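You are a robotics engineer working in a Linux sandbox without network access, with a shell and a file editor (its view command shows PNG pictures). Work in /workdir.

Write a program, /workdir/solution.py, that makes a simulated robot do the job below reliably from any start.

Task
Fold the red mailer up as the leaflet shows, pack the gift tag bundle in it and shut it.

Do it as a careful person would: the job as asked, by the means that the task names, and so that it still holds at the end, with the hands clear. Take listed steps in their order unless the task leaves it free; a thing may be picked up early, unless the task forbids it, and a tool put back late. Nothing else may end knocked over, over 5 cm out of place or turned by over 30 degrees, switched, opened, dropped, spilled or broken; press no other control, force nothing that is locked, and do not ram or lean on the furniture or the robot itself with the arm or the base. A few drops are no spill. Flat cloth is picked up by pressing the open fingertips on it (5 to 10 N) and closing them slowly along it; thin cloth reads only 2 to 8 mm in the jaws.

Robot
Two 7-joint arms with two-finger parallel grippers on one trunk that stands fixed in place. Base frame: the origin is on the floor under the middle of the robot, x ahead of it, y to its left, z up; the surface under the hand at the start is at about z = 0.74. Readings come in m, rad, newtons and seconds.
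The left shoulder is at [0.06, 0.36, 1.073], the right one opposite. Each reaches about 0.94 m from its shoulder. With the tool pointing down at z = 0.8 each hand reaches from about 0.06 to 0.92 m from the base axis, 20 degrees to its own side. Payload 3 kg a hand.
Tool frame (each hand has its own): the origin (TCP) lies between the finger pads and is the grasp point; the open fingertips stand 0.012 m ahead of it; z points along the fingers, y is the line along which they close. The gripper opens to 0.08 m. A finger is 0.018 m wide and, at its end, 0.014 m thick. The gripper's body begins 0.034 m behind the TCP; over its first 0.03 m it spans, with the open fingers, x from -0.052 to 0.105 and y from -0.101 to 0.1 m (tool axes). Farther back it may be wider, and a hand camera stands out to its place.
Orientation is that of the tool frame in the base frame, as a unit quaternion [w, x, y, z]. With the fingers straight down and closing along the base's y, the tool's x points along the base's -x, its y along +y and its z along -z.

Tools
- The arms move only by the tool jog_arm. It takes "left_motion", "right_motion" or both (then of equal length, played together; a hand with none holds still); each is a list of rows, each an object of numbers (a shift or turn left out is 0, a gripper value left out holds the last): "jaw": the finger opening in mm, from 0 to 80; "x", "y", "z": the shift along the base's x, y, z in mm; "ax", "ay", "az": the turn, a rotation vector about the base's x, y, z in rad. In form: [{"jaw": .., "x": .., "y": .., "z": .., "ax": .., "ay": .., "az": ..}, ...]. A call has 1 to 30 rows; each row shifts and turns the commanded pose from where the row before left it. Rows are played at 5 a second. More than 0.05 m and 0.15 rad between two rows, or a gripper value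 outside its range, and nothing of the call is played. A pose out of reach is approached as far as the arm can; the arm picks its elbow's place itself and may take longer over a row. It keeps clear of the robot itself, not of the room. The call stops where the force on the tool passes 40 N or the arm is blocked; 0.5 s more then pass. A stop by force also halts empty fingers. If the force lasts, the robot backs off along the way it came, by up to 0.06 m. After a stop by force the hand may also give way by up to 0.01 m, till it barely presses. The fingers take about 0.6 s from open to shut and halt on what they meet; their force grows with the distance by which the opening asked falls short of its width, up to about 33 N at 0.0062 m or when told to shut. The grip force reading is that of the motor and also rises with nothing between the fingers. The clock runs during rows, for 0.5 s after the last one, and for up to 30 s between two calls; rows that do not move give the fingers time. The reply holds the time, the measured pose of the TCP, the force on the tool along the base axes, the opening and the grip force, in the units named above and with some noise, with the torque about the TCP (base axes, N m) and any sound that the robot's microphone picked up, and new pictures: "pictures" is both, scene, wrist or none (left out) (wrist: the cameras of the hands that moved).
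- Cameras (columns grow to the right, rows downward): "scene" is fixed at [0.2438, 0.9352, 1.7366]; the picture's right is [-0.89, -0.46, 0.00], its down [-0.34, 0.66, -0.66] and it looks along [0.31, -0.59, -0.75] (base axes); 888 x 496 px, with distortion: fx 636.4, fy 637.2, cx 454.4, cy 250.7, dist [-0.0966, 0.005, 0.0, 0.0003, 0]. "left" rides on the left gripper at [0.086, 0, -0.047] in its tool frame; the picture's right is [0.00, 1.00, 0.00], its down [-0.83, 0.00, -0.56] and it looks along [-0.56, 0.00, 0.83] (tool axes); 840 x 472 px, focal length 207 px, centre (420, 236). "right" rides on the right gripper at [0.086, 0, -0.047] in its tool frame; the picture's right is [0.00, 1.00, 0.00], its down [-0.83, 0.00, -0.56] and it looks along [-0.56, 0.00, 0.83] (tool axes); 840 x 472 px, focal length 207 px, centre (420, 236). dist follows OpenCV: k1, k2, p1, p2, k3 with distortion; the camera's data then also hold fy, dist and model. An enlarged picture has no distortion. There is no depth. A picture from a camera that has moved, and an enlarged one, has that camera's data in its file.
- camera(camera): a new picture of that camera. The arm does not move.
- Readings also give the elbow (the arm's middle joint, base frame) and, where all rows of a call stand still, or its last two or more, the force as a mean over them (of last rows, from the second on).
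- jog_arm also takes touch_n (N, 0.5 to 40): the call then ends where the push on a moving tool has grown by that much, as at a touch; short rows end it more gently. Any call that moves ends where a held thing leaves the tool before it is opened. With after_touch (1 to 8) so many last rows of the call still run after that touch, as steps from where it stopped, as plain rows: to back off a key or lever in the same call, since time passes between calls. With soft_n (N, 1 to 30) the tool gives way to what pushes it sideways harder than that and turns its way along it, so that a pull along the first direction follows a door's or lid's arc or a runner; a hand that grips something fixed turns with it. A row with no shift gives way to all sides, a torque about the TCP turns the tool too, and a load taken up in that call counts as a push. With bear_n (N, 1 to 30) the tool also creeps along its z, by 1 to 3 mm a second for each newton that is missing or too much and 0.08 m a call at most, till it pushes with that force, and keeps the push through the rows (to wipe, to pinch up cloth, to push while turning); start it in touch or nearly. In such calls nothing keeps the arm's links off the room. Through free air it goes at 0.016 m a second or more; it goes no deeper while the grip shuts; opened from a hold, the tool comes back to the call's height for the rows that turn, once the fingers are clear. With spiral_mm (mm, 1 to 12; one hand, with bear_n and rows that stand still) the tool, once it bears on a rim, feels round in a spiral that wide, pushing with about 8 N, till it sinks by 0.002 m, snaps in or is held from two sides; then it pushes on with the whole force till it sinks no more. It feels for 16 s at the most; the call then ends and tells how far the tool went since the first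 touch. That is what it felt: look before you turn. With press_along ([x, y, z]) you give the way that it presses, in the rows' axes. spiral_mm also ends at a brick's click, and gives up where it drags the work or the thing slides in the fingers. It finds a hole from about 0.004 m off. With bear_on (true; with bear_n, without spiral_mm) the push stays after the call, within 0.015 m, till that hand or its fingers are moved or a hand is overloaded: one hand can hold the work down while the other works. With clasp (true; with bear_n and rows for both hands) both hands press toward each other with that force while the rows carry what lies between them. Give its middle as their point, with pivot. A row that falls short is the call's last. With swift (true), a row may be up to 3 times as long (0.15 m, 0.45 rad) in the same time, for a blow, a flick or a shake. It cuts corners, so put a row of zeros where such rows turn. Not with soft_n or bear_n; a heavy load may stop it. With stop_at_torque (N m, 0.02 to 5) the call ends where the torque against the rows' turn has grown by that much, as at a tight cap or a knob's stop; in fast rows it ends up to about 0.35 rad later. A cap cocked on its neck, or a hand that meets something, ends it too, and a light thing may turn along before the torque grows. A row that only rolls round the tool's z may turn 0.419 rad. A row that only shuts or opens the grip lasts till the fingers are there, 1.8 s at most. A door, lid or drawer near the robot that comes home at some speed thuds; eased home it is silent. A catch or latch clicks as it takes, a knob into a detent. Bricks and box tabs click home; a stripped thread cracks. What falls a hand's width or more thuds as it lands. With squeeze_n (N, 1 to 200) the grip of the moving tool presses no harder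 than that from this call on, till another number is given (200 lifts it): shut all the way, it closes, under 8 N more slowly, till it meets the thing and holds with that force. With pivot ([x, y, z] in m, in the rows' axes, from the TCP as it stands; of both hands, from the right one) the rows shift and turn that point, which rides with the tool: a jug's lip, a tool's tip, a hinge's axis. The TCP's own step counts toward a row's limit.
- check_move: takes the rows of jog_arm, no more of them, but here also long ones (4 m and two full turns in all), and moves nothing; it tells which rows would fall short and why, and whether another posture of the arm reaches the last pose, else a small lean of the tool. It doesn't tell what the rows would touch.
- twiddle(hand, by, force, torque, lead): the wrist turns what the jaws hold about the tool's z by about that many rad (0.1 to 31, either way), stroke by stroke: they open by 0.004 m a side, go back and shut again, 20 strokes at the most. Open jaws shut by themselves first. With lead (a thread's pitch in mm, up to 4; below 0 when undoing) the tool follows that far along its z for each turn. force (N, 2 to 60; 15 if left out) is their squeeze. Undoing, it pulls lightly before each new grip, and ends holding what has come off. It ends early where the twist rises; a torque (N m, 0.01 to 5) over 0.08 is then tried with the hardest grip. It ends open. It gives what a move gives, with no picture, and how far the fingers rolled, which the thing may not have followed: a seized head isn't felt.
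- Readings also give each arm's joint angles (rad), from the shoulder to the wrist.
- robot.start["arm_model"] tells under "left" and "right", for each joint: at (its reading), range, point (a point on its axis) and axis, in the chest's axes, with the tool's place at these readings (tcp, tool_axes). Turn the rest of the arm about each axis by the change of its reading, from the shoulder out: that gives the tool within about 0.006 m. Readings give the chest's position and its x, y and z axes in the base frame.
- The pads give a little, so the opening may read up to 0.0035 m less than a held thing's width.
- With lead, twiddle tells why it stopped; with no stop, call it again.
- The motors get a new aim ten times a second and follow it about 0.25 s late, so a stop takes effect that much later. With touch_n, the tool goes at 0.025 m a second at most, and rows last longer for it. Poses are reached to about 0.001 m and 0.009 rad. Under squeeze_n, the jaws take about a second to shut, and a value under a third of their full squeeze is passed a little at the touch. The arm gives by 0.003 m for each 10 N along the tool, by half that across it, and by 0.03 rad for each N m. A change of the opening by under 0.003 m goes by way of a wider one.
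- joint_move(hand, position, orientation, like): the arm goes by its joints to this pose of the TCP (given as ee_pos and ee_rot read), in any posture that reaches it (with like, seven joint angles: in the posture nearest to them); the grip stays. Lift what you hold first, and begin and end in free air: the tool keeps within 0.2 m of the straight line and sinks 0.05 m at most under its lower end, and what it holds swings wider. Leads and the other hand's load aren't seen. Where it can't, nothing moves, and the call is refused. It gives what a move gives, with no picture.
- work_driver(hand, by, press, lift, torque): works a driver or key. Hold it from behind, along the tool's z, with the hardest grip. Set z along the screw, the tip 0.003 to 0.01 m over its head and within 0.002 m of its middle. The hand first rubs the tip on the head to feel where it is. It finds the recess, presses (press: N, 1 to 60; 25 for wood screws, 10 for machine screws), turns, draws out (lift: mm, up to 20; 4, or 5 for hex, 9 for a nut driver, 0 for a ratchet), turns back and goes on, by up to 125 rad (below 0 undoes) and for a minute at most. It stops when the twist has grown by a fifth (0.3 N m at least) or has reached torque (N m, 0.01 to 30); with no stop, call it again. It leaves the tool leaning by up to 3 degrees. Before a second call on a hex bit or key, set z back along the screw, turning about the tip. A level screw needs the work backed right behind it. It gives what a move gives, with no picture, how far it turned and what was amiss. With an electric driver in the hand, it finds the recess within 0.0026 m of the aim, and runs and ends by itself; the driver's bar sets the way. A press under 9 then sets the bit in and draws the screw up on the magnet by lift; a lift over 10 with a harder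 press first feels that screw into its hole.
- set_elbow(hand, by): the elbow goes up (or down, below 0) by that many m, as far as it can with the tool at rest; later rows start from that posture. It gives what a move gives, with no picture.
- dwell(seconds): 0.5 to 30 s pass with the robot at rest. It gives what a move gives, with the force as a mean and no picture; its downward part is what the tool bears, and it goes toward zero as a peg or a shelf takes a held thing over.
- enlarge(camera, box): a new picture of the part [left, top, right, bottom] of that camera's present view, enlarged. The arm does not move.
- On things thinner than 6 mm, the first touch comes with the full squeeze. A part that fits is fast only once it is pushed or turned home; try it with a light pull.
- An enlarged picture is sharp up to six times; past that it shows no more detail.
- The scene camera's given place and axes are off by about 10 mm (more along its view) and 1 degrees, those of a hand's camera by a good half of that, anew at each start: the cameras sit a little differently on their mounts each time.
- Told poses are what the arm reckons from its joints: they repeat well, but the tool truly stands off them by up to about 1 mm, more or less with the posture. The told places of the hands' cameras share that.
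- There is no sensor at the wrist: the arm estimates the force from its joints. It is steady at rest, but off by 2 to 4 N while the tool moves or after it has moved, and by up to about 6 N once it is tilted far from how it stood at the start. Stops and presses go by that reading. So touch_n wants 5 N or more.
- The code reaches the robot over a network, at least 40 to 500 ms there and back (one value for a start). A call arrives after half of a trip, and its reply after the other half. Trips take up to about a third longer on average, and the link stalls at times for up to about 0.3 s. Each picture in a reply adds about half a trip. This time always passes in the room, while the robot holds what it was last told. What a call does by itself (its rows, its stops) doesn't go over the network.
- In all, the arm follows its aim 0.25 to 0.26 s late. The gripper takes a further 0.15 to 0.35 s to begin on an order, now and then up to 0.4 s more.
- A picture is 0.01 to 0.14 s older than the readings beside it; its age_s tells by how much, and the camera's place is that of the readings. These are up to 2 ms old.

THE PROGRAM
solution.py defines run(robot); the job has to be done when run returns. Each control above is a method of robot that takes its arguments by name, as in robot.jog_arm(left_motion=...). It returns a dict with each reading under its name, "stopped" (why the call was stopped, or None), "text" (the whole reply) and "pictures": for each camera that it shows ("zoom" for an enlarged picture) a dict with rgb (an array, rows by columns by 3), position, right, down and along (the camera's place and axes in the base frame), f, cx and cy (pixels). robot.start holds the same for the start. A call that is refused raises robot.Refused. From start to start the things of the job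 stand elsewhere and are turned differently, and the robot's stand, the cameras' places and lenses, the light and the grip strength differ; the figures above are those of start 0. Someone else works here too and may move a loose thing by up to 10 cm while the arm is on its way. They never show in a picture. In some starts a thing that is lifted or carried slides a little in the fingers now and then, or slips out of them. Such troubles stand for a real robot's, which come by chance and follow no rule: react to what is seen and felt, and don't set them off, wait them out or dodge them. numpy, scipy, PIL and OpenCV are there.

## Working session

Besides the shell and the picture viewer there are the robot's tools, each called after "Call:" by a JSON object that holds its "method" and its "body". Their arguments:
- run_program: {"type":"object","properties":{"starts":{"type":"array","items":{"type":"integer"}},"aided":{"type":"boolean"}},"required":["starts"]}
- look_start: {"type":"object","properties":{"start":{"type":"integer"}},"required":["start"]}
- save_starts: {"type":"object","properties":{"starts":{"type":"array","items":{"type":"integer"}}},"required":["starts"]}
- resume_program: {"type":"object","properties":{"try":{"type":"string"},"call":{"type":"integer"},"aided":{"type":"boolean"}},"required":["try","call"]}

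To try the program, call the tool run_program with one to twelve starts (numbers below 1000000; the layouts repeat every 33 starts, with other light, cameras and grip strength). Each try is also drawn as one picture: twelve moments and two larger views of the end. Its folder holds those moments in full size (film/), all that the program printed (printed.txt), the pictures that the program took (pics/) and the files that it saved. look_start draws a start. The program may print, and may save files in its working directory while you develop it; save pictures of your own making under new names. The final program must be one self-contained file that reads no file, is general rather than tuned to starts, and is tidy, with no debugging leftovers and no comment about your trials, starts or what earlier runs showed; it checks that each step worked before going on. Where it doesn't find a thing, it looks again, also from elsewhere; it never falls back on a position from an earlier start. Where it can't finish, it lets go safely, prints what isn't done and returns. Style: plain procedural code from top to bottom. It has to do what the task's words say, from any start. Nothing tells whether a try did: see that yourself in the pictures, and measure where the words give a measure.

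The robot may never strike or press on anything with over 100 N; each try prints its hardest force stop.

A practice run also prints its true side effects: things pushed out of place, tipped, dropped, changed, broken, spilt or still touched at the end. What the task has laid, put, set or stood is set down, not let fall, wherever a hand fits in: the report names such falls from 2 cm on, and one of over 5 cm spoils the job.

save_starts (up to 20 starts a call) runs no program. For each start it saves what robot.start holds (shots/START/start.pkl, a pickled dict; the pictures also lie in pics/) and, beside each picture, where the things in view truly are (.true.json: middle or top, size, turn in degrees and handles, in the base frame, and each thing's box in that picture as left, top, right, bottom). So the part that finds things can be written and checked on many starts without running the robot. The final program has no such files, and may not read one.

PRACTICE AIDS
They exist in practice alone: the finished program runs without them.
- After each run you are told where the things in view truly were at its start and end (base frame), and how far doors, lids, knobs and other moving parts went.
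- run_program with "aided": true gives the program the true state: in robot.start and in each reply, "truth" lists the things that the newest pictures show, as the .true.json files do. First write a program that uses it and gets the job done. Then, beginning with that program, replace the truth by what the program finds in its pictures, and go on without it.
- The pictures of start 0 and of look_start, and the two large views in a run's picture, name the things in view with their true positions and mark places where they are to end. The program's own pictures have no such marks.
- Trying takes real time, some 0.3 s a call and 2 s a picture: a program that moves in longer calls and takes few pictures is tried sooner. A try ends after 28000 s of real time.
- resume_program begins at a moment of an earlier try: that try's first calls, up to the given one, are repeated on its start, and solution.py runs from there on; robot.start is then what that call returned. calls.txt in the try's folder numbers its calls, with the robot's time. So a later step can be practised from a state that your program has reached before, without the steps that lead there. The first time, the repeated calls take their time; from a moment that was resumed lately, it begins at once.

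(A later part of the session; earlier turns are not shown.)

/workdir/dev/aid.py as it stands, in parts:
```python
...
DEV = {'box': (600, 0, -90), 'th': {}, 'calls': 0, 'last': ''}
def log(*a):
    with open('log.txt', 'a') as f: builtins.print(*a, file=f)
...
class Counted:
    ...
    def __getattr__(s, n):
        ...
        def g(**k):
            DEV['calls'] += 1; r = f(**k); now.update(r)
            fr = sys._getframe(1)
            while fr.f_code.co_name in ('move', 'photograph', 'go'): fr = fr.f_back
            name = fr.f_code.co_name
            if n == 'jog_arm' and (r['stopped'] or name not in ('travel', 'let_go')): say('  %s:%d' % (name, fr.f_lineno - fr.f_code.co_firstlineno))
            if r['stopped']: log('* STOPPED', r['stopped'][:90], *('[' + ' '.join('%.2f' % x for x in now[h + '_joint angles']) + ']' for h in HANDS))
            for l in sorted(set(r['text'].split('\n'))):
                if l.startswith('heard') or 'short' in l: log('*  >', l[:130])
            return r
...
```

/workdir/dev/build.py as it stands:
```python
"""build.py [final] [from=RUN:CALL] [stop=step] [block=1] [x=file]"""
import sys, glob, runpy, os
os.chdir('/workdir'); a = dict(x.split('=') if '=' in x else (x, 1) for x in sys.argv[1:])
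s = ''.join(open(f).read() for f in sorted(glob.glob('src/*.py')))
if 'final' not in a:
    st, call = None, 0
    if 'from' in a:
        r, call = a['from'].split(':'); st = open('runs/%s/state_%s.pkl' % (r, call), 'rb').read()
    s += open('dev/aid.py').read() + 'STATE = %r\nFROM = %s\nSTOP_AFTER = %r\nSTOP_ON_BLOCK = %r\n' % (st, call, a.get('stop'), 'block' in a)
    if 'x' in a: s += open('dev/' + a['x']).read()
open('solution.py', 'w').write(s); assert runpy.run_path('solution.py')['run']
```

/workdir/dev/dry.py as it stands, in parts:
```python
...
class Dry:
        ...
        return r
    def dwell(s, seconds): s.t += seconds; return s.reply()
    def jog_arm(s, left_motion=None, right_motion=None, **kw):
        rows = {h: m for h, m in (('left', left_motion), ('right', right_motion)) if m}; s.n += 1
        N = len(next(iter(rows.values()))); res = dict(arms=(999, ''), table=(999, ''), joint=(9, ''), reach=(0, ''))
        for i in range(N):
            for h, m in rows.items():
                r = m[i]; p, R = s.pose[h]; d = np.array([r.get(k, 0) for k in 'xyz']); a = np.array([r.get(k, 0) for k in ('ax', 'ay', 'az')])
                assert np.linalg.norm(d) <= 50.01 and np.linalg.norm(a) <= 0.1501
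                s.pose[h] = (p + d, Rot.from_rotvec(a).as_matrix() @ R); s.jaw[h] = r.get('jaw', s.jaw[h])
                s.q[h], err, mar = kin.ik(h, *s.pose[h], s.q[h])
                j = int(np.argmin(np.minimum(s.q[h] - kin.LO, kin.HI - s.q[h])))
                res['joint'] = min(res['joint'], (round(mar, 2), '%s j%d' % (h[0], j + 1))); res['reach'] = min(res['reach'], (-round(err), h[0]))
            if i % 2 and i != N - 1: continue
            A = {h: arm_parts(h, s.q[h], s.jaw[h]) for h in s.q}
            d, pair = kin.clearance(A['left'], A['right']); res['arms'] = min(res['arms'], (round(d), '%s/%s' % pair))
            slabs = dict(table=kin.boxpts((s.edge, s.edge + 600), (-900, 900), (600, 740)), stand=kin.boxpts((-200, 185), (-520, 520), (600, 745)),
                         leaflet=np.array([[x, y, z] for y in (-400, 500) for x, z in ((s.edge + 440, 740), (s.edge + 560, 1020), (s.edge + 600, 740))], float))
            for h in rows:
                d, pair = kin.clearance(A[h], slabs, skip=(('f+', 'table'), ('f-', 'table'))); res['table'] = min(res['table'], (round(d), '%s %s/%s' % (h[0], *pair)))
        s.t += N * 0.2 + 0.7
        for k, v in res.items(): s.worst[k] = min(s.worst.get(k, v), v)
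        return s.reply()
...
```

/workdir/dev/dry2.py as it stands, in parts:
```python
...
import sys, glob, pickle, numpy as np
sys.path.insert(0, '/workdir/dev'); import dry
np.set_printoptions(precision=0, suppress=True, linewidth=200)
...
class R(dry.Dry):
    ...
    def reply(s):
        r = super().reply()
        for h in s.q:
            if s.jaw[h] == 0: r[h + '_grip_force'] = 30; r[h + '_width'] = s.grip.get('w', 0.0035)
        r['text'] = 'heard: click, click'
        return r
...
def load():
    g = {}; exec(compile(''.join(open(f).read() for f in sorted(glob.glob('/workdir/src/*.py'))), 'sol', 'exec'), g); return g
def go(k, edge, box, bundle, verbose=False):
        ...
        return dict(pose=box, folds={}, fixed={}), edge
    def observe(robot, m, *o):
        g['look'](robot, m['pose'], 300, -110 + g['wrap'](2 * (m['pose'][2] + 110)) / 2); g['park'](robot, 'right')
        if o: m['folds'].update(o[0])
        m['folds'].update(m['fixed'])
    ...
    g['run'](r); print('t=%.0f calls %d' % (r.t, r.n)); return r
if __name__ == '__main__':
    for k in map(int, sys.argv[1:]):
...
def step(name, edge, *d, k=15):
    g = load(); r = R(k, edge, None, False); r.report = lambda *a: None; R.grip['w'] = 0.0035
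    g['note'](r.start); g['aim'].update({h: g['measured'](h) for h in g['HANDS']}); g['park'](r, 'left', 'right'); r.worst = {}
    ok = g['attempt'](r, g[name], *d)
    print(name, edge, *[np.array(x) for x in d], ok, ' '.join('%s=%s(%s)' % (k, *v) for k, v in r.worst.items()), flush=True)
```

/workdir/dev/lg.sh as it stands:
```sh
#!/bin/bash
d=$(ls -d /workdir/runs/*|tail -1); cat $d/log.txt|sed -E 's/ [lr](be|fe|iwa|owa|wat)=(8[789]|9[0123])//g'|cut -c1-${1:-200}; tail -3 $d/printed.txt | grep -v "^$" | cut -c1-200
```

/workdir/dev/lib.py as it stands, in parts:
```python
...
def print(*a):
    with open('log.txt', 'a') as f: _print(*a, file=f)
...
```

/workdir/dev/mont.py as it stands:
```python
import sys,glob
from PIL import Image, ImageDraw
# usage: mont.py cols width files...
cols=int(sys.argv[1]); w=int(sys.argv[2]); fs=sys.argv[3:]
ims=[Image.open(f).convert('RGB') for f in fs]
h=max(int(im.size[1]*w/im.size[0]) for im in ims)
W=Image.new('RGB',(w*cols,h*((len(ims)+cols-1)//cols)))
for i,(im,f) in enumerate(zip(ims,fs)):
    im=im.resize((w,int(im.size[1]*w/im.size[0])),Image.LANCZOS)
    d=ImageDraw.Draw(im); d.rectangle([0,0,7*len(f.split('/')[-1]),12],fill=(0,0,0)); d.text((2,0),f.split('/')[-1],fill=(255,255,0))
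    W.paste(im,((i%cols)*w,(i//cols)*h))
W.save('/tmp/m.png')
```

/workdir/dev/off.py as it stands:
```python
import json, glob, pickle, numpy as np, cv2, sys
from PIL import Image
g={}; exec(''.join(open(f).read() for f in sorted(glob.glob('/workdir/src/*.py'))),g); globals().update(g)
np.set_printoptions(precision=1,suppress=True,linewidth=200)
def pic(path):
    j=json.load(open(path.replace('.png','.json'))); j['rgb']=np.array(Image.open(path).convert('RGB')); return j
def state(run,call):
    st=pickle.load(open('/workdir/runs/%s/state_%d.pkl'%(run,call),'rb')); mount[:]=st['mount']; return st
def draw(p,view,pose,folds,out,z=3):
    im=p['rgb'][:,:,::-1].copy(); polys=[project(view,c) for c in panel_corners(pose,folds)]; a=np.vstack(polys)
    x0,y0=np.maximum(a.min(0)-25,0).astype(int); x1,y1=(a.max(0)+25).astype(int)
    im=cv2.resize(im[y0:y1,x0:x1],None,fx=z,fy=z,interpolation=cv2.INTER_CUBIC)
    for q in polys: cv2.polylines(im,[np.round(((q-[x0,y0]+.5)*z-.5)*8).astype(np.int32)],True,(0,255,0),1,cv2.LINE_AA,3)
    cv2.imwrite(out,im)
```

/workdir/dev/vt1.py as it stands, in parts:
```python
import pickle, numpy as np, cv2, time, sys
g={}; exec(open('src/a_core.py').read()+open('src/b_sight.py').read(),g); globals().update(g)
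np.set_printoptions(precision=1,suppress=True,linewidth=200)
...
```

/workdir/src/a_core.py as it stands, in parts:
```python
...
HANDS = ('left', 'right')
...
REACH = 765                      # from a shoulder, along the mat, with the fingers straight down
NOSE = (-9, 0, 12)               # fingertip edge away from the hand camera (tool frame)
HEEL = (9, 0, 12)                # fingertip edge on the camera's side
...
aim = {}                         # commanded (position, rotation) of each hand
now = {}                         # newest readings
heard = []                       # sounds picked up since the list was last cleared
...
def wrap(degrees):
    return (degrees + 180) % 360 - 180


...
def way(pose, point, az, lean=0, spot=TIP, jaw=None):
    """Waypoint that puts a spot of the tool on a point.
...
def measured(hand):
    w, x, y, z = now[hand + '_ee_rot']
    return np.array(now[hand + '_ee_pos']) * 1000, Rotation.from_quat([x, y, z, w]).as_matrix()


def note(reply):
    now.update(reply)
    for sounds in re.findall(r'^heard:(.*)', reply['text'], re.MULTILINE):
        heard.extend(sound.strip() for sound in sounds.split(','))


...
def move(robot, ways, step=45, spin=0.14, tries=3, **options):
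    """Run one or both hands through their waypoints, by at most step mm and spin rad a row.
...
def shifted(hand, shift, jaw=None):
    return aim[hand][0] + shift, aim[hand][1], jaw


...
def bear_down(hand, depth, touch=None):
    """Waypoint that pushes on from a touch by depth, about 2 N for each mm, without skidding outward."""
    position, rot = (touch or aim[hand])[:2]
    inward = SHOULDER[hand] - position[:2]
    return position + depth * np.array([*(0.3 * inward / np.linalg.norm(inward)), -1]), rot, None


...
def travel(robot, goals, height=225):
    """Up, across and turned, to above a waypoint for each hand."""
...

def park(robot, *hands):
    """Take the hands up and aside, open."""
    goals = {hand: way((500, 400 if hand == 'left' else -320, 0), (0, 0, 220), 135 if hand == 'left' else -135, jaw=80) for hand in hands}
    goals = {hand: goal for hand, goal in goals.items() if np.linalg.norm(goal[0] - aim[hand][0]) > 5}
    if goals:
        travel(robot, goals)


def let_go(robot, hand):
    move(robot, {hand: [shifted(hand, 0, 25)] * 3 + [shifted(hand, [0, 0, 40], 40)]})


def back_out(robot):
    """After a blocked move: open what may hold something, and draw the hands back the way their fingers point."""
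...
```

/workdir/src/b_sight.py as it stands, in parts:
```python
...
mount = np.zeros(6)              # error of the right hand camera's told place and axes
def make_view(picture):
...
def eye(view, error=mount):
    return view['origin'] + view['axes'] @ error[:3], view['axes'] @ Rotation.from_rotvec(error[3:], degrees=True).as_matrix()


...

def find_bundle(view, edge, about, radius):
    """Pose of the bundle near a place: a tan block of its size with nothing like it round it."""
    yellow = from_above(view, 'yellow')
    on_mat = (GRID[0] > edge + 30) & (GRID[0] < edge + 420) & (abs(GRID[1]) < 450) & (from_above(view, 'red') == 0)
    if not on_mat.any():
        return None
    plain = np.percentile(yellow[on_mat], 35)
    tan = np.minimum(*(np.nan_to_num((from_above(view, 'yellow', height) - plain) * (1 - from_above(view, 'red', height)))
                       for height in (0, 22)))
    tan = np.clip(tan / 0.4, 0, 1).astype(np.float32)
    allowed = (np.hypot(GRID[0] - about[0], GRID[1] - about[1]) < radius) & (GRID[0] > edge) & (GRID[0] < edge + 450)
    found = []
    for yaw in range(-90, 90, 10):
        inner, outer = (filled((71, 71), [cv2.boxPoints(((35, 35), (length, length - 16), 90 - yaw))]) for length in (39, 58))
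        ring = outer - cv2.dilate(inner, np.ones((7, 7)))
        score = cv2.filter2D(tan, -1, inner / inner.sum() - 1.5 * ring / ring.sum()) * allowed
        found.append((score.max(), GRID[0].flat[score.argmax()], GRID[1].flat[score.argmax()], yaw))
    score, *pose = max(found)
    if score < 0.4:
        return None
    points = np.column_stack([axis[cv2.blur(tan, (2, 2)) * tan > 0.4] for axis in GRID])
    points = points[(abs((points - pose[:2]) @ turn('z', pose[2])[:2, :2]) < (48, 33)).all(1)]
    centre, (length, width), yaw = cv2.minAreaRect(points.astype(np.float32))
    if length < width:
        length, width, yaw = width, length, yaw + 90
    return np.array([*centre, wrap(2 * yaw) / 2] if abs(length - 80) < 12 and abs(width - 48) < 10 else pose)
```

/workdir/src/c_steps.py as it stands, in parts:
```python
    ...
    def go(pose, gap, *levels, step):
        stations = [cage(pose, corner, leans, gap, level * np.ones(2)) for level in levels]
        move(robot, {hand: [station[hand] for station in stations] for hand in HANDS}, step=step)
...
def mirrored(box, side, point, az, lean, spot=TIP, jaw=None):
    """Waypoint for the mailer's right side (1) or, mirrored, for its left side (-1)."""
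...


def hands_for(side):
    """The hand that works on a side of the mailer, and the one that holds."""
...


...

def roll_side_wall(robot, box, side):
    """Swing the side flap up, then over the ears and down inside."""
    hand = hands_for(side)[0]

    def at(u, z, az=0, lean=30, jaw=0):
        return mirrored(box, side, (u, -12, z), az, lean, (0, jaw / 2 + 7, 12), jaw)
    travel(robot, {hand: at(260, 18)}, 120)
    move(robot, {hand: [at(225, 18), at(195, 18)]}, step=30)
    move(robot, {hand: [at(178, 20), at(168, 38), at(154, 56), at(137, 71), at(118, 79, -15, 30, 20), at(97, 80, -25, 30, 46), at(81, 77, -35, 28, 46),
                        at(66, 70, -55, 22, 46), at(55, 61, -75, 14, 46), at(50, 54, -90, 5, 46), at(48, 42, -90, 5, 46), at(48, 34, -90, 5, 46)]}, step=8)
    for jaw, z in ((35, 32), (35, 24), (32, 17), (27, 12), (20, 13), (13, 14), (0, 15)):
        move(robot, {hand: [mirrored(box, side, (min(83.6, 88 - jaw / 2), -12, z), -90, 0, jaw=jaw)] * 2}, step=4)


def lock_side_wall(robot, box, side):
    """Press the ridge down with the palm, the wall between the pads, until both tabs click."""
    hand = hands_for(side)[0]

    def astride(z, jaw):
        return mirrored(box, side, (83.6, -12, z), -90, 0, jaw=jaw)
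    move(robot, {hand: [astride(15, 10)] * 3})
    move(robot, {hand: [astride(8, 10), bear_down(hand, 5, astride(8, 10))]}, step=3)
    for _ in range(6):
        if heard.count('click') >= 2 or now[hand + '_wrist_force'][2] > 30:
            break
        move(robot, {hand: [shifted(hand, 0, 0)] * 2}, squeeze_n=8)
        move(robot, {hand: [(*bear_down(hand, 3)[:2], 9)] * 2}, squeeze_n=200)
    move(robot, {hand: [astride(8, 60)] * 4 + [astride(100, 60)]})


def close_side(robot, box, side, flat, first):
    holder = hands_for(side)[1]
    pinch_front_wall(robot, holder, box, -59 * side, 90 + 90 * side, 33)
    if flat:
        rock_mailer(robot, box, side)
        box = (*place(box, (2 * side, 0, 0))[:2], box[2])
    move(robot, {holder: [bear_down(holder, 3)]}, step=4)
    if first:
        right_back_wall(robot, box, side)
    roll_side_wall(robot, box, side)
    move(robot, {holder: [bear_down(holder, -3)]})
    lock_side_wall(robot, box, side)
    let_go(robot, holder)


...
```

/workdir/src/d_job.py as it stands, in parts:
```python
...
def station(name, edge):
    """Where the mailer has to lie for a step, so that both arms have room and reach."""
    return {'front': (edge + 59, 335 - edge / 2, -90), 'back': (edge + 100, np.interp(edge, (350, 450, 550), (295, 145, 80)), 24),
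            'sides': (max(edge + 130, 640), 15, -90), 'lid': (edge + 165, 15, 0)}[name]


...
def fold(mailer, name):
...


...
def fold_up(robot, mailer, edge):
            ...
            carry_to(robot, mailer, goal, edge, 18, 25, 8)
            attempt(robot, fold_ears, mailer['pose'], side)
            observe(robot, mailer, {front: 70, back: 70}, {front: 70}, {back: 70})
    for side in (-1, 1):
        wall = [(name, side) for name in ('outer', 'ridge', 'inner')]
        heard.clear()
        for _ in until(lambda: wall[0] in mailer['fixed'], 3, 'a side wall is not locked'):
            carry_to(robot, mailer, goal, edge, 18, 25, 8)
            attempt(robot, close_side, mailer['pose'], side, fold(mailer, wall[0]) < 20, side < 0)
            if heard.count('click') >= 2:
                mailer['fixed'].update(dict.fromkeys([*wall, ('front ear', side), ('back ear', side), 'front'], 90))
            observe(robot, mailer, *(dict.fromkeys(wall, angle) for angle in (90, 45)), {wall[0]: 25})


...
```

View /tmp/m.png

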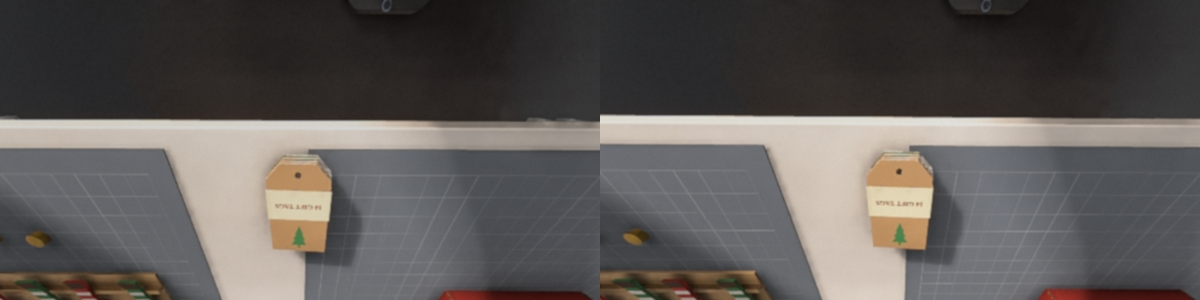

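```bash
cd /workdir; cat > dev/bt.py <<'E'
import sys, re, glob; sys.path.insert(0,'/workdir/dev')
import off; from off import *
def cases(pattern):
    for run in sorted(glob.glob('/workdir/runs/'+pattern)):
        cams=[int(l.split()[0]) for l in open(run+'/calls.txt') if 'camera' in l]; pics=sorted(f for f in glob.glob(run+'/pics/*_right.png') if '/000_' not in f)
        st=pickle.load(open(sorted(glob.glob(run+'/state_*.pkl'))[0],'rb'))
        for l in open(run+'/log.txt'):
            m=re.match(r'\* bundle #(\d+) .*true \[(.*)\]',l)
            if m: yield run.split('/')[-1], int(m[1]), pics[cams.index(int(m[1]))], st, np.array(m[2].split(),float)
if __name__=='__main__':
    src=open('/workdir/src/b_sight.py').read(); src=src[src.index('def find_bundle'):].replace("    if score < 0.4:","    global SC; SC=score\n    if score < 0.4:")
    variants={'old':src,'new':src.replace("np.clip(tan / 0.4, 0, 1)","np.clip((tan - 0.12) / 0.2, 0, 1)")}
    for run,call,f,st,true in cases('055_*'):
        v=make_view(pic(f)); mount[:]=st['mount']; line='%s #%d'%(run[4:],call)
        for name,s in variants.items():
            exec(s,off.g); b=off.g['find_bundle'](v,st['edge'],true[:2],60); line+=' | %.2f %s'%(off.g['SC'],None if b is None else np.round([*(b[:2]-true[:2]),wrap(2*(b[2]-true[3]))/2]).astype(int))
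        print(line)
E
python dev/bt.py | paste - - | cut -c1-200
```

```text
start11 #11 | 0.76 [2 0 1] | 0.78 [2 0 1]	start11 #13 | 0.70 [4 2 1] | 0.72 [4 2 1]
start11 #27 | 0.61 [1 2 1] | 0.72 [ 1  1 -1]	start18 #11 | 0.61 [7 0 2] | 0.63 [ 6 -1  0]
start18 #19 | 0.67 [3 1 0] | 0.66 [3 1 0]	start18 #21 | 0.67 [1 0 0] | 0.67 [1 0 0]
start18 #35 | 0.56 [3 0 0] | 0.59 [3 0 0]	start18 #222 | 0.55 [4 0 0] | 0.59 [4 0 0]
start18 #224 | 0.56 [1 0 0] | 0.62 [1 0 0]	start18 #239 | 0.74 [ 3 -2 -3] | 0.76 [ 3 -2 -3]
start2 #11 | 0.67 [3 0 1] | 0.73 [ 3  1 -2]	start2 #19 | 0.73 [3 0 1] | 0.77 [3 0 0]
start2 #21 | 0.67 [2 2 0] | 0.72 [2 2 0]	start2 #35 | 0.45 [2 2 0] | 0.69 [2 2 0]
start2 #246 | 0.45 [2 1 0] | 0.72 [2 0 0]	start2 #248 | 0.39 None | 0.60 [3 0 0]
start2 #256 | 0.45 [3 1 0] | 0.71 [3 1 0]	start2 #261 | 0.40 None | 0.62 [3 0 0]
start2 #269 | 0.45 [2 1 0] | 0.71 [2 1 0]	start2 #274 | 0.40 None | 0.61 [ 4  1 -2]
start2 #282 | 0.45 [2 0 0] | 0.71 [2 1 0]	start2 #287 | 0.40 [3 0 0] | 0.63 [3 0 0]
start2 #302 | 0.79 [2 0 0] | 0.82 [ 2 -1  0]	start25 #11 | 0.69 [0 0 1] | 0.72 [1 0 0]
start25 #13 | 0.67 [0 1 0] | 0.70 [0 1 0]	start25 #27 | 0.47 [ 2  0 -1] | 0.72 [ 0  0 -1]
start30 #11 | 0.72 [ 2 -3 -1] | 0.75 [ 2 -2 -1]	start30 #13 | 0.71 [3 1 0] | 0.74 [3 1 0]
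start30 #27 | 0.64 [ 1  1 -1] | 0.73 [ 1  1 -1]	start30 #205 | 0.64 [ 1  1 -1] | 0.73 [ 1  1 -1]
start30 #207 | 0.62 [2 0 1] | 0.71 [2 0 1]	start30 #222 | 0.77 [1 0 0] | 0.81 [1 0 0]
start32 #11 | 0.66 [ 1 -1  0] | 0.69 [ 1 -1  0]	start32 #19 | 0.72 [ 2 -2  0] | 0.74 [ 2 -1  0]
start32 #21 | 0.70 [ 0 -1  0] | 0.73 [ 0 -1  0]	start32 #35 | 0.60 [0 0 0] | 0.68 [ 0 -2 -4]
start4 #11 | 0.74 [ 2  1 -1] | 0.75 [3 1 1]	start4 #13 | 0.74 [2 3 1] | 0.80 [2 3 1]
start4 #27 | 0.47 [ 0 -1  0] | 0.72 [ 0 -2  0]	start8 #11 | 0.70 [ 0 -2 -1] | 0.70 [ 0 -2  0]
start8 #13 | 0.69 [2 2 1] | 0.67 [ 2  1 -1]	start8 #27 | 0.55 [-1  0  1] | 0.73 [-1  0  1]
```

```bash
cd /workdir; python - <<'E'
p='src/b_sight.py'; s=open(p).read()
s=s.replace("np.clip(tan / 0.4, 0, 1)","np.clip((tan - 0.12) / 0.2, 0, 1)"); open(p,'w').write(s)
p='src/a_core.py'; s=open(p).read()
old=s[s.index("def park("):s.index("def let_go")]
new='''def park(robot, *hands):
    """Take the hands up and aside, open, and undo the drift of their elbows."""
    goals = {hand: way(REST[hand], (0, 0, 220), 0, jaw=80) for hand in hands}
    goals = {hand: goal for hand, goal in goals.items() if np.linalg.norm(goal[0] - aim[hand][0]) > 5}
    if goals:
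        travel(robot, goals)
    for hand in hands:
        if abs(np.subtract(now[hand + '_joint angles'], POSTURE[hand])).max() > 0.2:
            note(robot.joint_move(hand=hand, position=now[hand + '_ee_pos'], orientation=now[hand + '_ee_rot'], like=POSTURE[hand]))
            aim[hand] = measured(hand)


'''
s=s.replace(old,new)
s=s.replace("NOSE = (-9","REST = {'left': (610, 520, 135), 'right': (630, -330, -135)}\nPOSTURE = {'left': (-0.28, 0.18, 0, 2.1, 0, 0.86, -1.06), 'right': (0.05, 0.18, 0, 2.1, 0, 0.86, -0.73)}   # joints at REST, elbow up\nNOSE = (-9",1)
open(p,'w').write(s)
p='src/c_steps.py'; s=open(p).read()
old=s[s.index("    move(robot, {hand: [astride(15, 10)] * 3})"):s.index("def close_side")]
new='''    for depth in (3, 6, 9, 12) + (3, 6, 9, 12, 15, 18) * 2:
        if depth == 3:
            move(robot, {hand: [astride(15, 0)] * 2 + [astride(15, 9)] * 3}, squeeze_n=200)
        move(robot, {hand: [(*bear_down(hand, depth, astride(8, 9))[:2], 9)] * 2}, step=4, squeeze_n=200)
        if heard.count('click') < 2:
            move(robot, {hand: [shifted(hand, 0, 0)] * 2}, squeeze_n=8)
        if heard.count('click') >= 2:
            break
    move(robot, {hand: [astride(8, 60)] * 4 + [astride(100, 60)]}, squeeze_n=200)


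'''
s=s.replace(old,new)
old=s[s.index("def roll_side_wall"):s.index("    for jaw, z in ((35, 32)")]
new='''def roll_side_wall(robot, box, side, curled):
    """Swing the side flap up, then over the ears and down inside; a curled flap needs a tighter arc."""
    hand = hands_for(side)[0]

    def at(u, z, az=0, lean=30, jaw=0):
        return mirrored(box, side, (u, -12, z), az, lean, (0, jaw / 2 + 7, 12), jaw)
    if curled:
        rise = [at(140, 18), at(118, 24), at(104, 38), at(97, 52, -15, 30, 20), at(92, 64, -25, 30, 46), at(81, 70, -35, 28, 46)]
    else:
        rise = [at(178, 20), at(168, 38), at(154, 56), at(137, 71), at(118, 79, -15, 30, 20), at(97, 80, -25, 30, 46), at(81, 77, -35, 28, 46)]
    travel(robot, {hand: at(260, 18)}, 120)
    move(robot, {hand: [at(225, 18), at(195, 18)]}, step=30)
    move(robot, {hand: rise + [at(66, 70, -55, 22, 46), at(55, 61, -75, 14, 46), *(at(u, z, -90, 5, 46) for u, z in ((50, 54), (48, 42), (48, 34)))]}, step=8)
'''
s=s.replace(old,new)
s=s.replace("def close_side(robot, box, side, flat, first):","def close_side(robot, box, side, standing, first):")
s=s.replace("    if flat:\n","    if standing < 15:\n").replace("    roll_side_wall(robot, box, side)\n","    roll_side_wall(robot, box, side, standing > 35)\n")
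open(p,'w').write(s)
p='src/d_job.py'; s=open(p).read()
s=s.replace("fold(mailer, wall[0]) < 20, side < 0)","fold(mailer, wall[0]), side < 0)")
open(p,'w').write(s)
p='dev/aid.py'; s=open(p).read()
s=s.replace("            if r['stopped']: log(","            with open('joints.txt', 'a') as fj: builtins.print(DEV['calls'], n, name, *(np.round(now[h + '_joint angles'], 2).tolist() for h in HANDS), file=fj)\n            if r['stopped']: log(")
open(p,'w').write(s)
p='dev/dry.py'; s=open(p).read()
s=s.replace("kin.ik(h, *s.pose[h], s.q[h])","kin.ik(h, *s.pose[h], s.q[h], 0)")
s=s.replace("    def dwell(s","    def joint_move(s, hand, position, orientation, like): s.q[hand] = kin.ik(hand, *s.pose[hand], np.array(like, float), 0)[0]; s.t += 1.6; s.n += 1; return s.reply()\n    def dwell(s")
open(p,'w').write(s)
p='dev/dry2.py'; s=open(p).read()
s=s.replace("def observe(robot, m, *o):\n        g['look'](robot, m['pose'], 300, -110 + g['wrap'](2 * (m['pose'][2] + 110)) / 2); g['park'](robot, 'right')",
"def observe(robot, m, *o, from_behind=False):\n        g['look'](robot, m['pose'], 300, -110 + g['wrap'](2 * (m['pose'][2] + 110)) / 2)\n        if from_behind: g['look'](robot, g['place'](m['pose'], (-15, 25, 0)), 275, m['pose'][2] + 130)\n        g['park'](robot, 'right')")
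open(p,'w').write(s)
E
cat > /tmp/t.py <<'E'
import sys; sys.path.insert(0,'/workdir/dev'); import dry2, kin, numpy as np
g=dry2.load(); q=np.array([-0.28, 0.18, 0.0, 2.1, -0.01, 0.86, -1.06]); box=(647.7,17.5,-86.8)
g['aim']['left']=kin.fk('left',q); goal=g['way'](box,(-59,-54,100),180,33,g['TCP']); goal=(np.r_[goal[0][:2],965],goal[1],None)
prev=g['aim']['left']
for w in g['swing']('left',goal):
    for t in np.linspace(0,1,6)[1:]:
        q=kin.ik('left',prev[0]+t*(w[0]-prev[0]),g['Rotation'].from_rotvec(t*g['turn_between'](prev,w)).as_matrix()@prev[1],q,0)[0]
    prev=w
print(q.round(2).tolist())
a=sys.argv[1]
if a=='0': dry2.go(25,347,(552,117,114),(713,-109,83))
else: dry2.go(32,547,(707,117,25),(839,-82,45))
E
(python /tmp/t.py 0 > /tmp/o0 &  python /tmp/t.py 1 > /tmp/o1; wait); for f in /tmp/o0 /tmp/o1; do grep -v "^!! [a-z_]*:[0-9]*\(<[a-z_:0-9]*\)*: arms=1[0-9]([a-z/0-9+-]*)$" $f | cut -c1-150 | uniq; done
```

```text
[-0.01, 0.24, 0.45, 2.15, 0.74, 0.63, -1.68]
---- 25 347 [552 117 114] [ 713 -109   83]
!! move_bundle:7: table=8(r body/leaflet)
!! move_bundle:8: table=0(r body/leaflet)
!! move_bundle:9: table=0(r body/leaflet)
!! travel:3<move_bundle:13: table=0(r body/leaflet)
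   stroke (1, -1) (0, 0) [507. 157. 184.] 10
!! travel:3<park:5: joint=0.08(l j4)
   stroke (-1, -1) (0, 0) [406. 162. 270.] 15
!! raise_front_wall:9: table=0(r cam/stand)
!! raise_front_wall:10: table=0(r cam/stand)
!! press:6<raise_back_wall:10: table=1(r cam/table)
!! raise_back_wall:12: table=6(l body/table)
!! raise_back_wall:13: table=6(l body/table)
!! raise_back_wall:14: joint=0.09(l j4)
!! raise_back_wall:17: arms=15(block/block) table=6(r cam/table)
!! travel:3<park:5: joint=0.02(l j4)
!! fold_ears:13: table=0(r body/leaflet)
!! fold_ears:15: table=0(r body/leaflet)
!! fold_ears:13: table=0(l body/leaflet)
!! fold_ears:15: table=0(l body/leaflet)
!! roll_side_wall:14<close_side:9: arms=9(body/block)
!! roll_side_wall:14<close_side:9: arms=9(block/body)
!! fold_wing:11: table=0(r body/leaflet)
!! fold_wing:12: table=0(r body/leaflet)
!! fold_wing:11: table=0(l body/leaflet)
!! fold_wing:12: table=0(l body/leaflet)
The mailer is folded, packed and shut.
t=687 calls 301
[-0.01, 0.24, 0.45, 2.15, 0.74, 0.63, -1.68]
---- 32 547 [707 117  25] [839 -82  45]
   stroke (1, 1) (24, 0) [657.  62.  -4.] 7
   stroke (-1, 1) (0, 24) [657.  62. -68.] 9
   stroke (-1, 1) (0, 0) [606.  62. -90.] 7
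!! press:6<raise_back_wall:10: table=1(r cam/table)
!! raise_back_wall:12: table=6(l body/table)
!! raise_back_wall:13: table=6(l body/table)
!! raise_back_wall:17: arms=15(block/block) table=6(r cam/table)
!! roll_side_wall:14<close_side:9: arms=9(body/block)
!! roll_side_wall:14<close_side:9: arms=9(block/body)
The mailer is folded, packed and shut.
t=692 calls 315
```

```bash
cd /workdir; sed -i "s/'sides': (max(edge + 130, 640), 15, -90)/'sides': (np.clip(640, edge + 130, edge + 240), 15, -90)/" src/d_job.py; cat > /tmp/t.py <<'E'
import sys; sys.path.insert(0,'/workdir/dev'); import dry2, kin, numpy as np
a=sys.argv[1]
if a=='0': dry2.go(26,347,(586,178,8),(670,-147,59))
else: dry2.go(11,397,(525,-88,-20),(628,-337,25))
E
(python /tmp/t.py 0 > /tmp/o0 &  python /tmp/t.py 1 > /tmp/o1; wait); for f in /tmp/o0 /tmp/o1; do grep -v "^!! [a-z_]*:[0-9]*\(<[a-z_:0-9]*\)*: arms=\(9\|1[0-9]\)([a-z/0-9+-]*)$" $f | grep -v "cam/table\|body/table" | cut -c1-150 | uniq; done; python dev/build.py; cat > dev/sum.sh <<'E'
#!/bin/bash
# sum.sh RUNPREFIX : one short block per start
for d in /workdir/runs/$1_start*; do echo "== $(basename $d) $(grep -o 'edge [0-9.]*' $d/log.txt | head -1) | $(tail -1 $d/printed.txt | cut -c1-90)"
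grep '^\*' $d/log.txt | grep -v '^\* \(seen\|bundle #[0-9]* \[\|survey\)\|click' | sed -e 's/the force on the tool passed its limit//; s/out of reach, approached as far as the arm can//; s/(the reading.*//' | cut -c1-130 | uniq | head -${2:-8}
grep '^\* seen' $d/log.txt | tail -1 | cut -c1-200; done
E
chmod +x dev/sum.sh; sed -i "s/l\[:130\]/l[:200]/" dev/aid.py; python dev/build.py
```

```text
---- 26 347 [586 178   8] [ 670 -147   59]
   stroke (1, 1) (0, 0) [502. 162. -10.] 6
!! travel:5<slide_blank:9: joint=0.09(l j4)
   stroke (-1, 1) (0, 0) [406. 162. -90.] 13
!! raise_front_wall:9: table=0(r cam/stand)
!! raise_front_wall:10: table=0(r cam/stand)
!! raise_back_wall:14: joint=0.09(l j4)
!! travel:3<park:5: joint=0.02(l j4)
!! travel:3<park:5: joint=0.05(r j6)
!! travel:5<park:5: joint=-0.64(r j6)
!! fold_ears:15: arms=0(wrist/wrist)
!! fold_ears:17: arms=4(wrist/wrist)
!! travel:3<park:5: joint=0.05(l j6)
!! travel:5<park:5: joint=-0.68(l j6)
The mailer is folded, packed and shut.
t=677 calls 296
---- 11 397 [525 -88 -20] [ 628 -337   25]
   stroke (-1, 1) (0, 0) [456. 136. -90.] 20
The mailer is folded, packed and shut.
t=652 calls 285
```

```bash
cd /workdir; ls runs/055_start25/film; python dev/mont.py 2 620 runs/055_start25/pics/003_right.png shots/26/pics/000_scene.png shots/25/pics/000_scene.png shots/13/pics/000_scene.png
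```

```text
00_0s.png
01_20s.png
02_36s.png
03_48s.png
04_66s.png
05_86s.png
06_104s.png
07_129s.png
08_156s.png
09_176s.png
10_209s.png
11_243s.png
```

View /tmp/m.png

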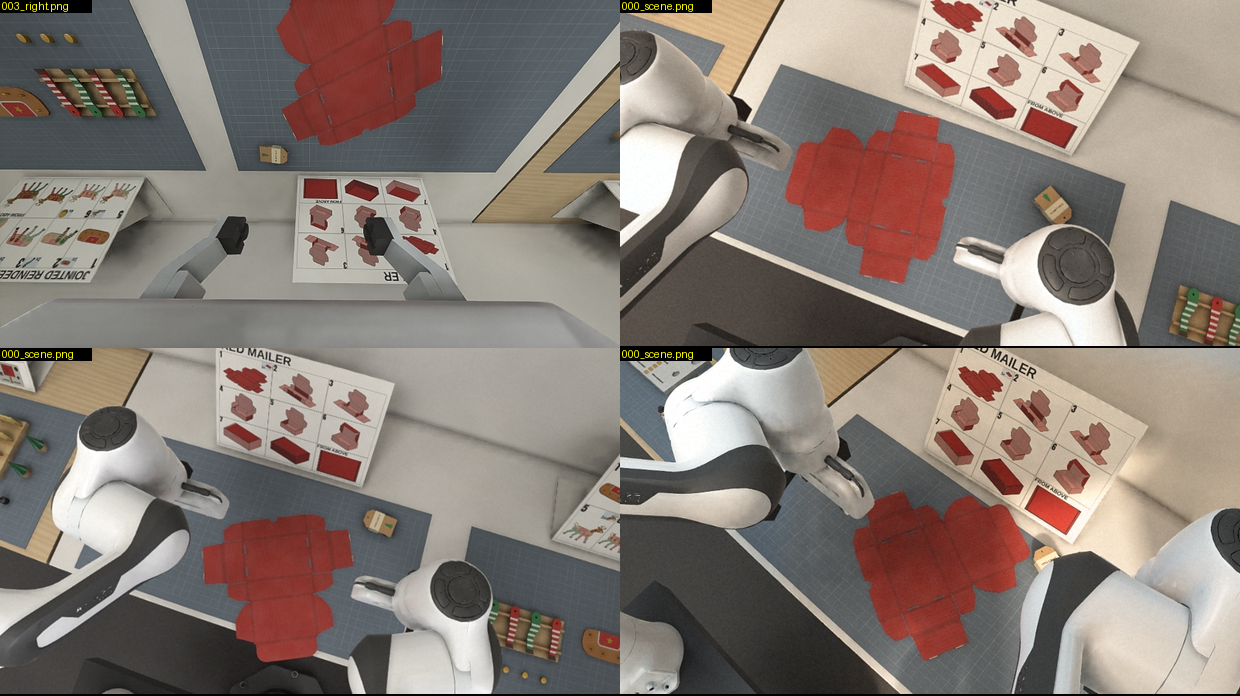

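```bash
cd /workdir; cat > /tmp/t.py <<'E'
import sys; sys.path.insert(0,'/workdir/dev')
from off import *
st=state('055_start25',9); p=pic('/workdir/runs/055_start25/pics/003_right.png'); v=make_view(p); o,A=eye(v)
def ray(px,z):
    d=A@np.r_[(np.array(px)*840/620-v['centre'])/v['f'],1]; return o+d*(z-o[2])/d[2]
a,b=ray((298,175),742),ray((429,175),742); print(a,b, ray((238,170),740), ray((495,171),740))
for z in (900,930,960,990): c,d=ray((293,282),z),ray((465,282),z); print(z,c,d,d[1]-c[1],b[1]-a[1])
E
python /tmp/t.py; cat > /tmp/t.py <<'E'
import sys; sys.path.insert(0,'/workdir/dev'); import dry2, kin, numpy as np
for x in (605,620):
  for side in (1,-1):
    for n,a in (('fold_ears',()),('fold_wing',())): 
        if int(sys.argv[1])==side: dry2.step(n,347,(x,15,-90),side,*a)
E
(python /tmp/t.py 1 &  python /tmp/t.py -1; wait)
```

```text
[795.2 -39.5 742. ] [793.4 402.2 742. ] [ 777.1 -240.2  740. ] [777.8 613.9 740. ]
900 [1219.9  -67.6  900. ] [1205.3  624.5  900. ] 692.1242722605068 441.7233980643955
930 [1139.6  -59.6  930. ] [1126.7  555.3  930. ] 614.8953869071715 441.7233980643955
960 [1059.4  -51.6  960. ] [1048.1  486.1  960. ] 537.6665015538363 441.7233980643955
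990 [979.2 -43.6 990. ] [969.5 416.9 990. ] 460.437616200501 441.7233980643955
fold_ears 347 [605  15 -90] 1 True arms=50(block/body) table=23(r body/leaflet) joint=-0.64(r j6) reach=0()
fold_ears 347 [605  15 -90] -1 True arms=4(wrist/wrist) table=23(l body/leaflet) joint=-0.68(l j6) reach=0()
fold_wing 347 [605  15 -90] 1 True arms=55(block/f+) table=0(r body/leaflet) joint=0.73(l j4) reach=0()
fold_wing 347 [605  15 -90] -1 True arms=55(f-/block) table=0(l body/leaflet) joint=0.82(l j4) reach=0()
fold_ears 347 [620  15 -90] 1 True arms=49(wrist/wrist) table=10(r body/leaflet) joint=0.44(r j6) reach=0()
fold_ears 347 [620  15 -90] -1 True arms=50(body/block) table=10(l body/leaflet) joint=0.42(l j6) reach=0()
fold_wing 347 [620  15 -90] 1 True arms=55(block/f+) table=0(r body/leaflet) joint=0.76(l j4) reach=0()
fold_wing 347 [620  15 -90] -1 True arms=55(f-/block) table=0(l body/leaflet) joint=0.81(l j2) reach=0()
```

```bash
cd /workdir; sed -i "s/((s.edge + 440, 740), (s.edge + 560, 1020), (s.edge + 600, 740))/((s.edge + 445, 740), (s.edge + 608, 997), (s.edge + 650, 740))/" dev/dry.py; cat > /tmp/t.py <<'E'
import sys; sys.path.insert(0,'/workdir/dev'); import dry2, dry, kin, numpy as np
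ik=kin.ik; T=[]
def spy(h,*a):
    r=ik(h,*a); fr=sys._getframe(2); n=''
    while fr and fr.f_code.co_name!='attempt':
        if fr.f_code.co_name in NAME: n=fr.f_lineno-fr.f_code.co_firstlineno
        fr=fr.f_back
    T.append((h,n,r[0].copy())); return r
kin.ik=spy
for NAME,args in (('fold_ears',(1,)),('fold_wing',(1,)),('close_side',(1,0,True))):
  for x in eval(sys.argv[1]):
    T.clear(); dry2.step(NAME,347,(x,15,-90),*args)
    for h in ('left','right'):
        m=min((t for t in T if t[0]==h),key=lambda t:t[2][5]); print('    ',h,'min j6 at line',m[1],m[2].round(2).tolist())
E
(python /tmp/t.py "(620,)" > /tmp/o0 &  python /tmp/t.py "(640,)" > /tmp/o1; wait); cat /tmp/o0 /tmp/o1
```

```text
fold_ears 347 [620  15 -90] 1 True arms=49(wrist/wrist) table=19(r f-/leaflet) joint=0.44(r j6) reach=0()
     left min j6 at line 9 [0.11, 0.62, 0.38, 2.13, 1.04, 0.36, -2.15]
     right min j6 at line 15 [0.31, 0.77, 0.2, 1.86, 1.55, -0.13, -1.6]
fold_wing 347 [620  15 -90] 1 True arms=55(block/f+) table=9(r body/leaflet) joint=0.76(l j4) reach=0()
     left min j6 at line 9 [0.34, 0.63, 0.21, 2.04, -0.26, 0.5, -0.84]
     right min j6 at line  [-0.18, 0.17, 0.29, 2.2, 0.43, 0.6, -1.28]
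close_side 347 [620  15 -90] 1 0 True True arms=9(block/body) table=22(l cam/table) joint=0.66(l j4) reach=0()
     left min j6 at line 6 [0.09, 0.64, 0.39, 2.12, 1.01, 0.36, -2.14]
     right min j6 at line 9 [0.33, 0.56, 0.19, 2.11, 0.82, 0.09, -1.18]
fold_ears 347 [640  15 -90] 1 True arms=50(block/body) table=2(r f-/leaflet) joint=0.51(r j6) reach=0()
     left min j6 at line 9 [0.09, 0.65, 0.38, 2.08, 0.95, 0.37, -2.09]
     right min j6 at line 15 [0.39, 0.78, 0.09, 1.86, 1.32, -0.07, -1.34]
fold_wing 347 [640  15 -90] 1 True arms=55(block/f+) table=0(r body/leaflet) joint=0.72(r j2) reach=0()
     left min j6 at line 9 [0.33, 0.66, 0.2, 1.97, -0.25, 0.53, -0.86]
     right min j6 at line  [-0.17, 0.19, 0.28, 2.18, 0.43, 0.61, -1.28]
close_side 347 [640  15 -90] 1 0 True True arms=9(block/body) table=22(l cam/table) joint=0.69(r j6) reach=0()
     left min j6 at line 2 [0.09, 0.65, 0.38, 2.08, 0.95, 0.37, -2.09]
     right min j6 at line 9 [0.33, 0.59, 0.17, 2.05, 0.75, 0.12, -1.12]
```

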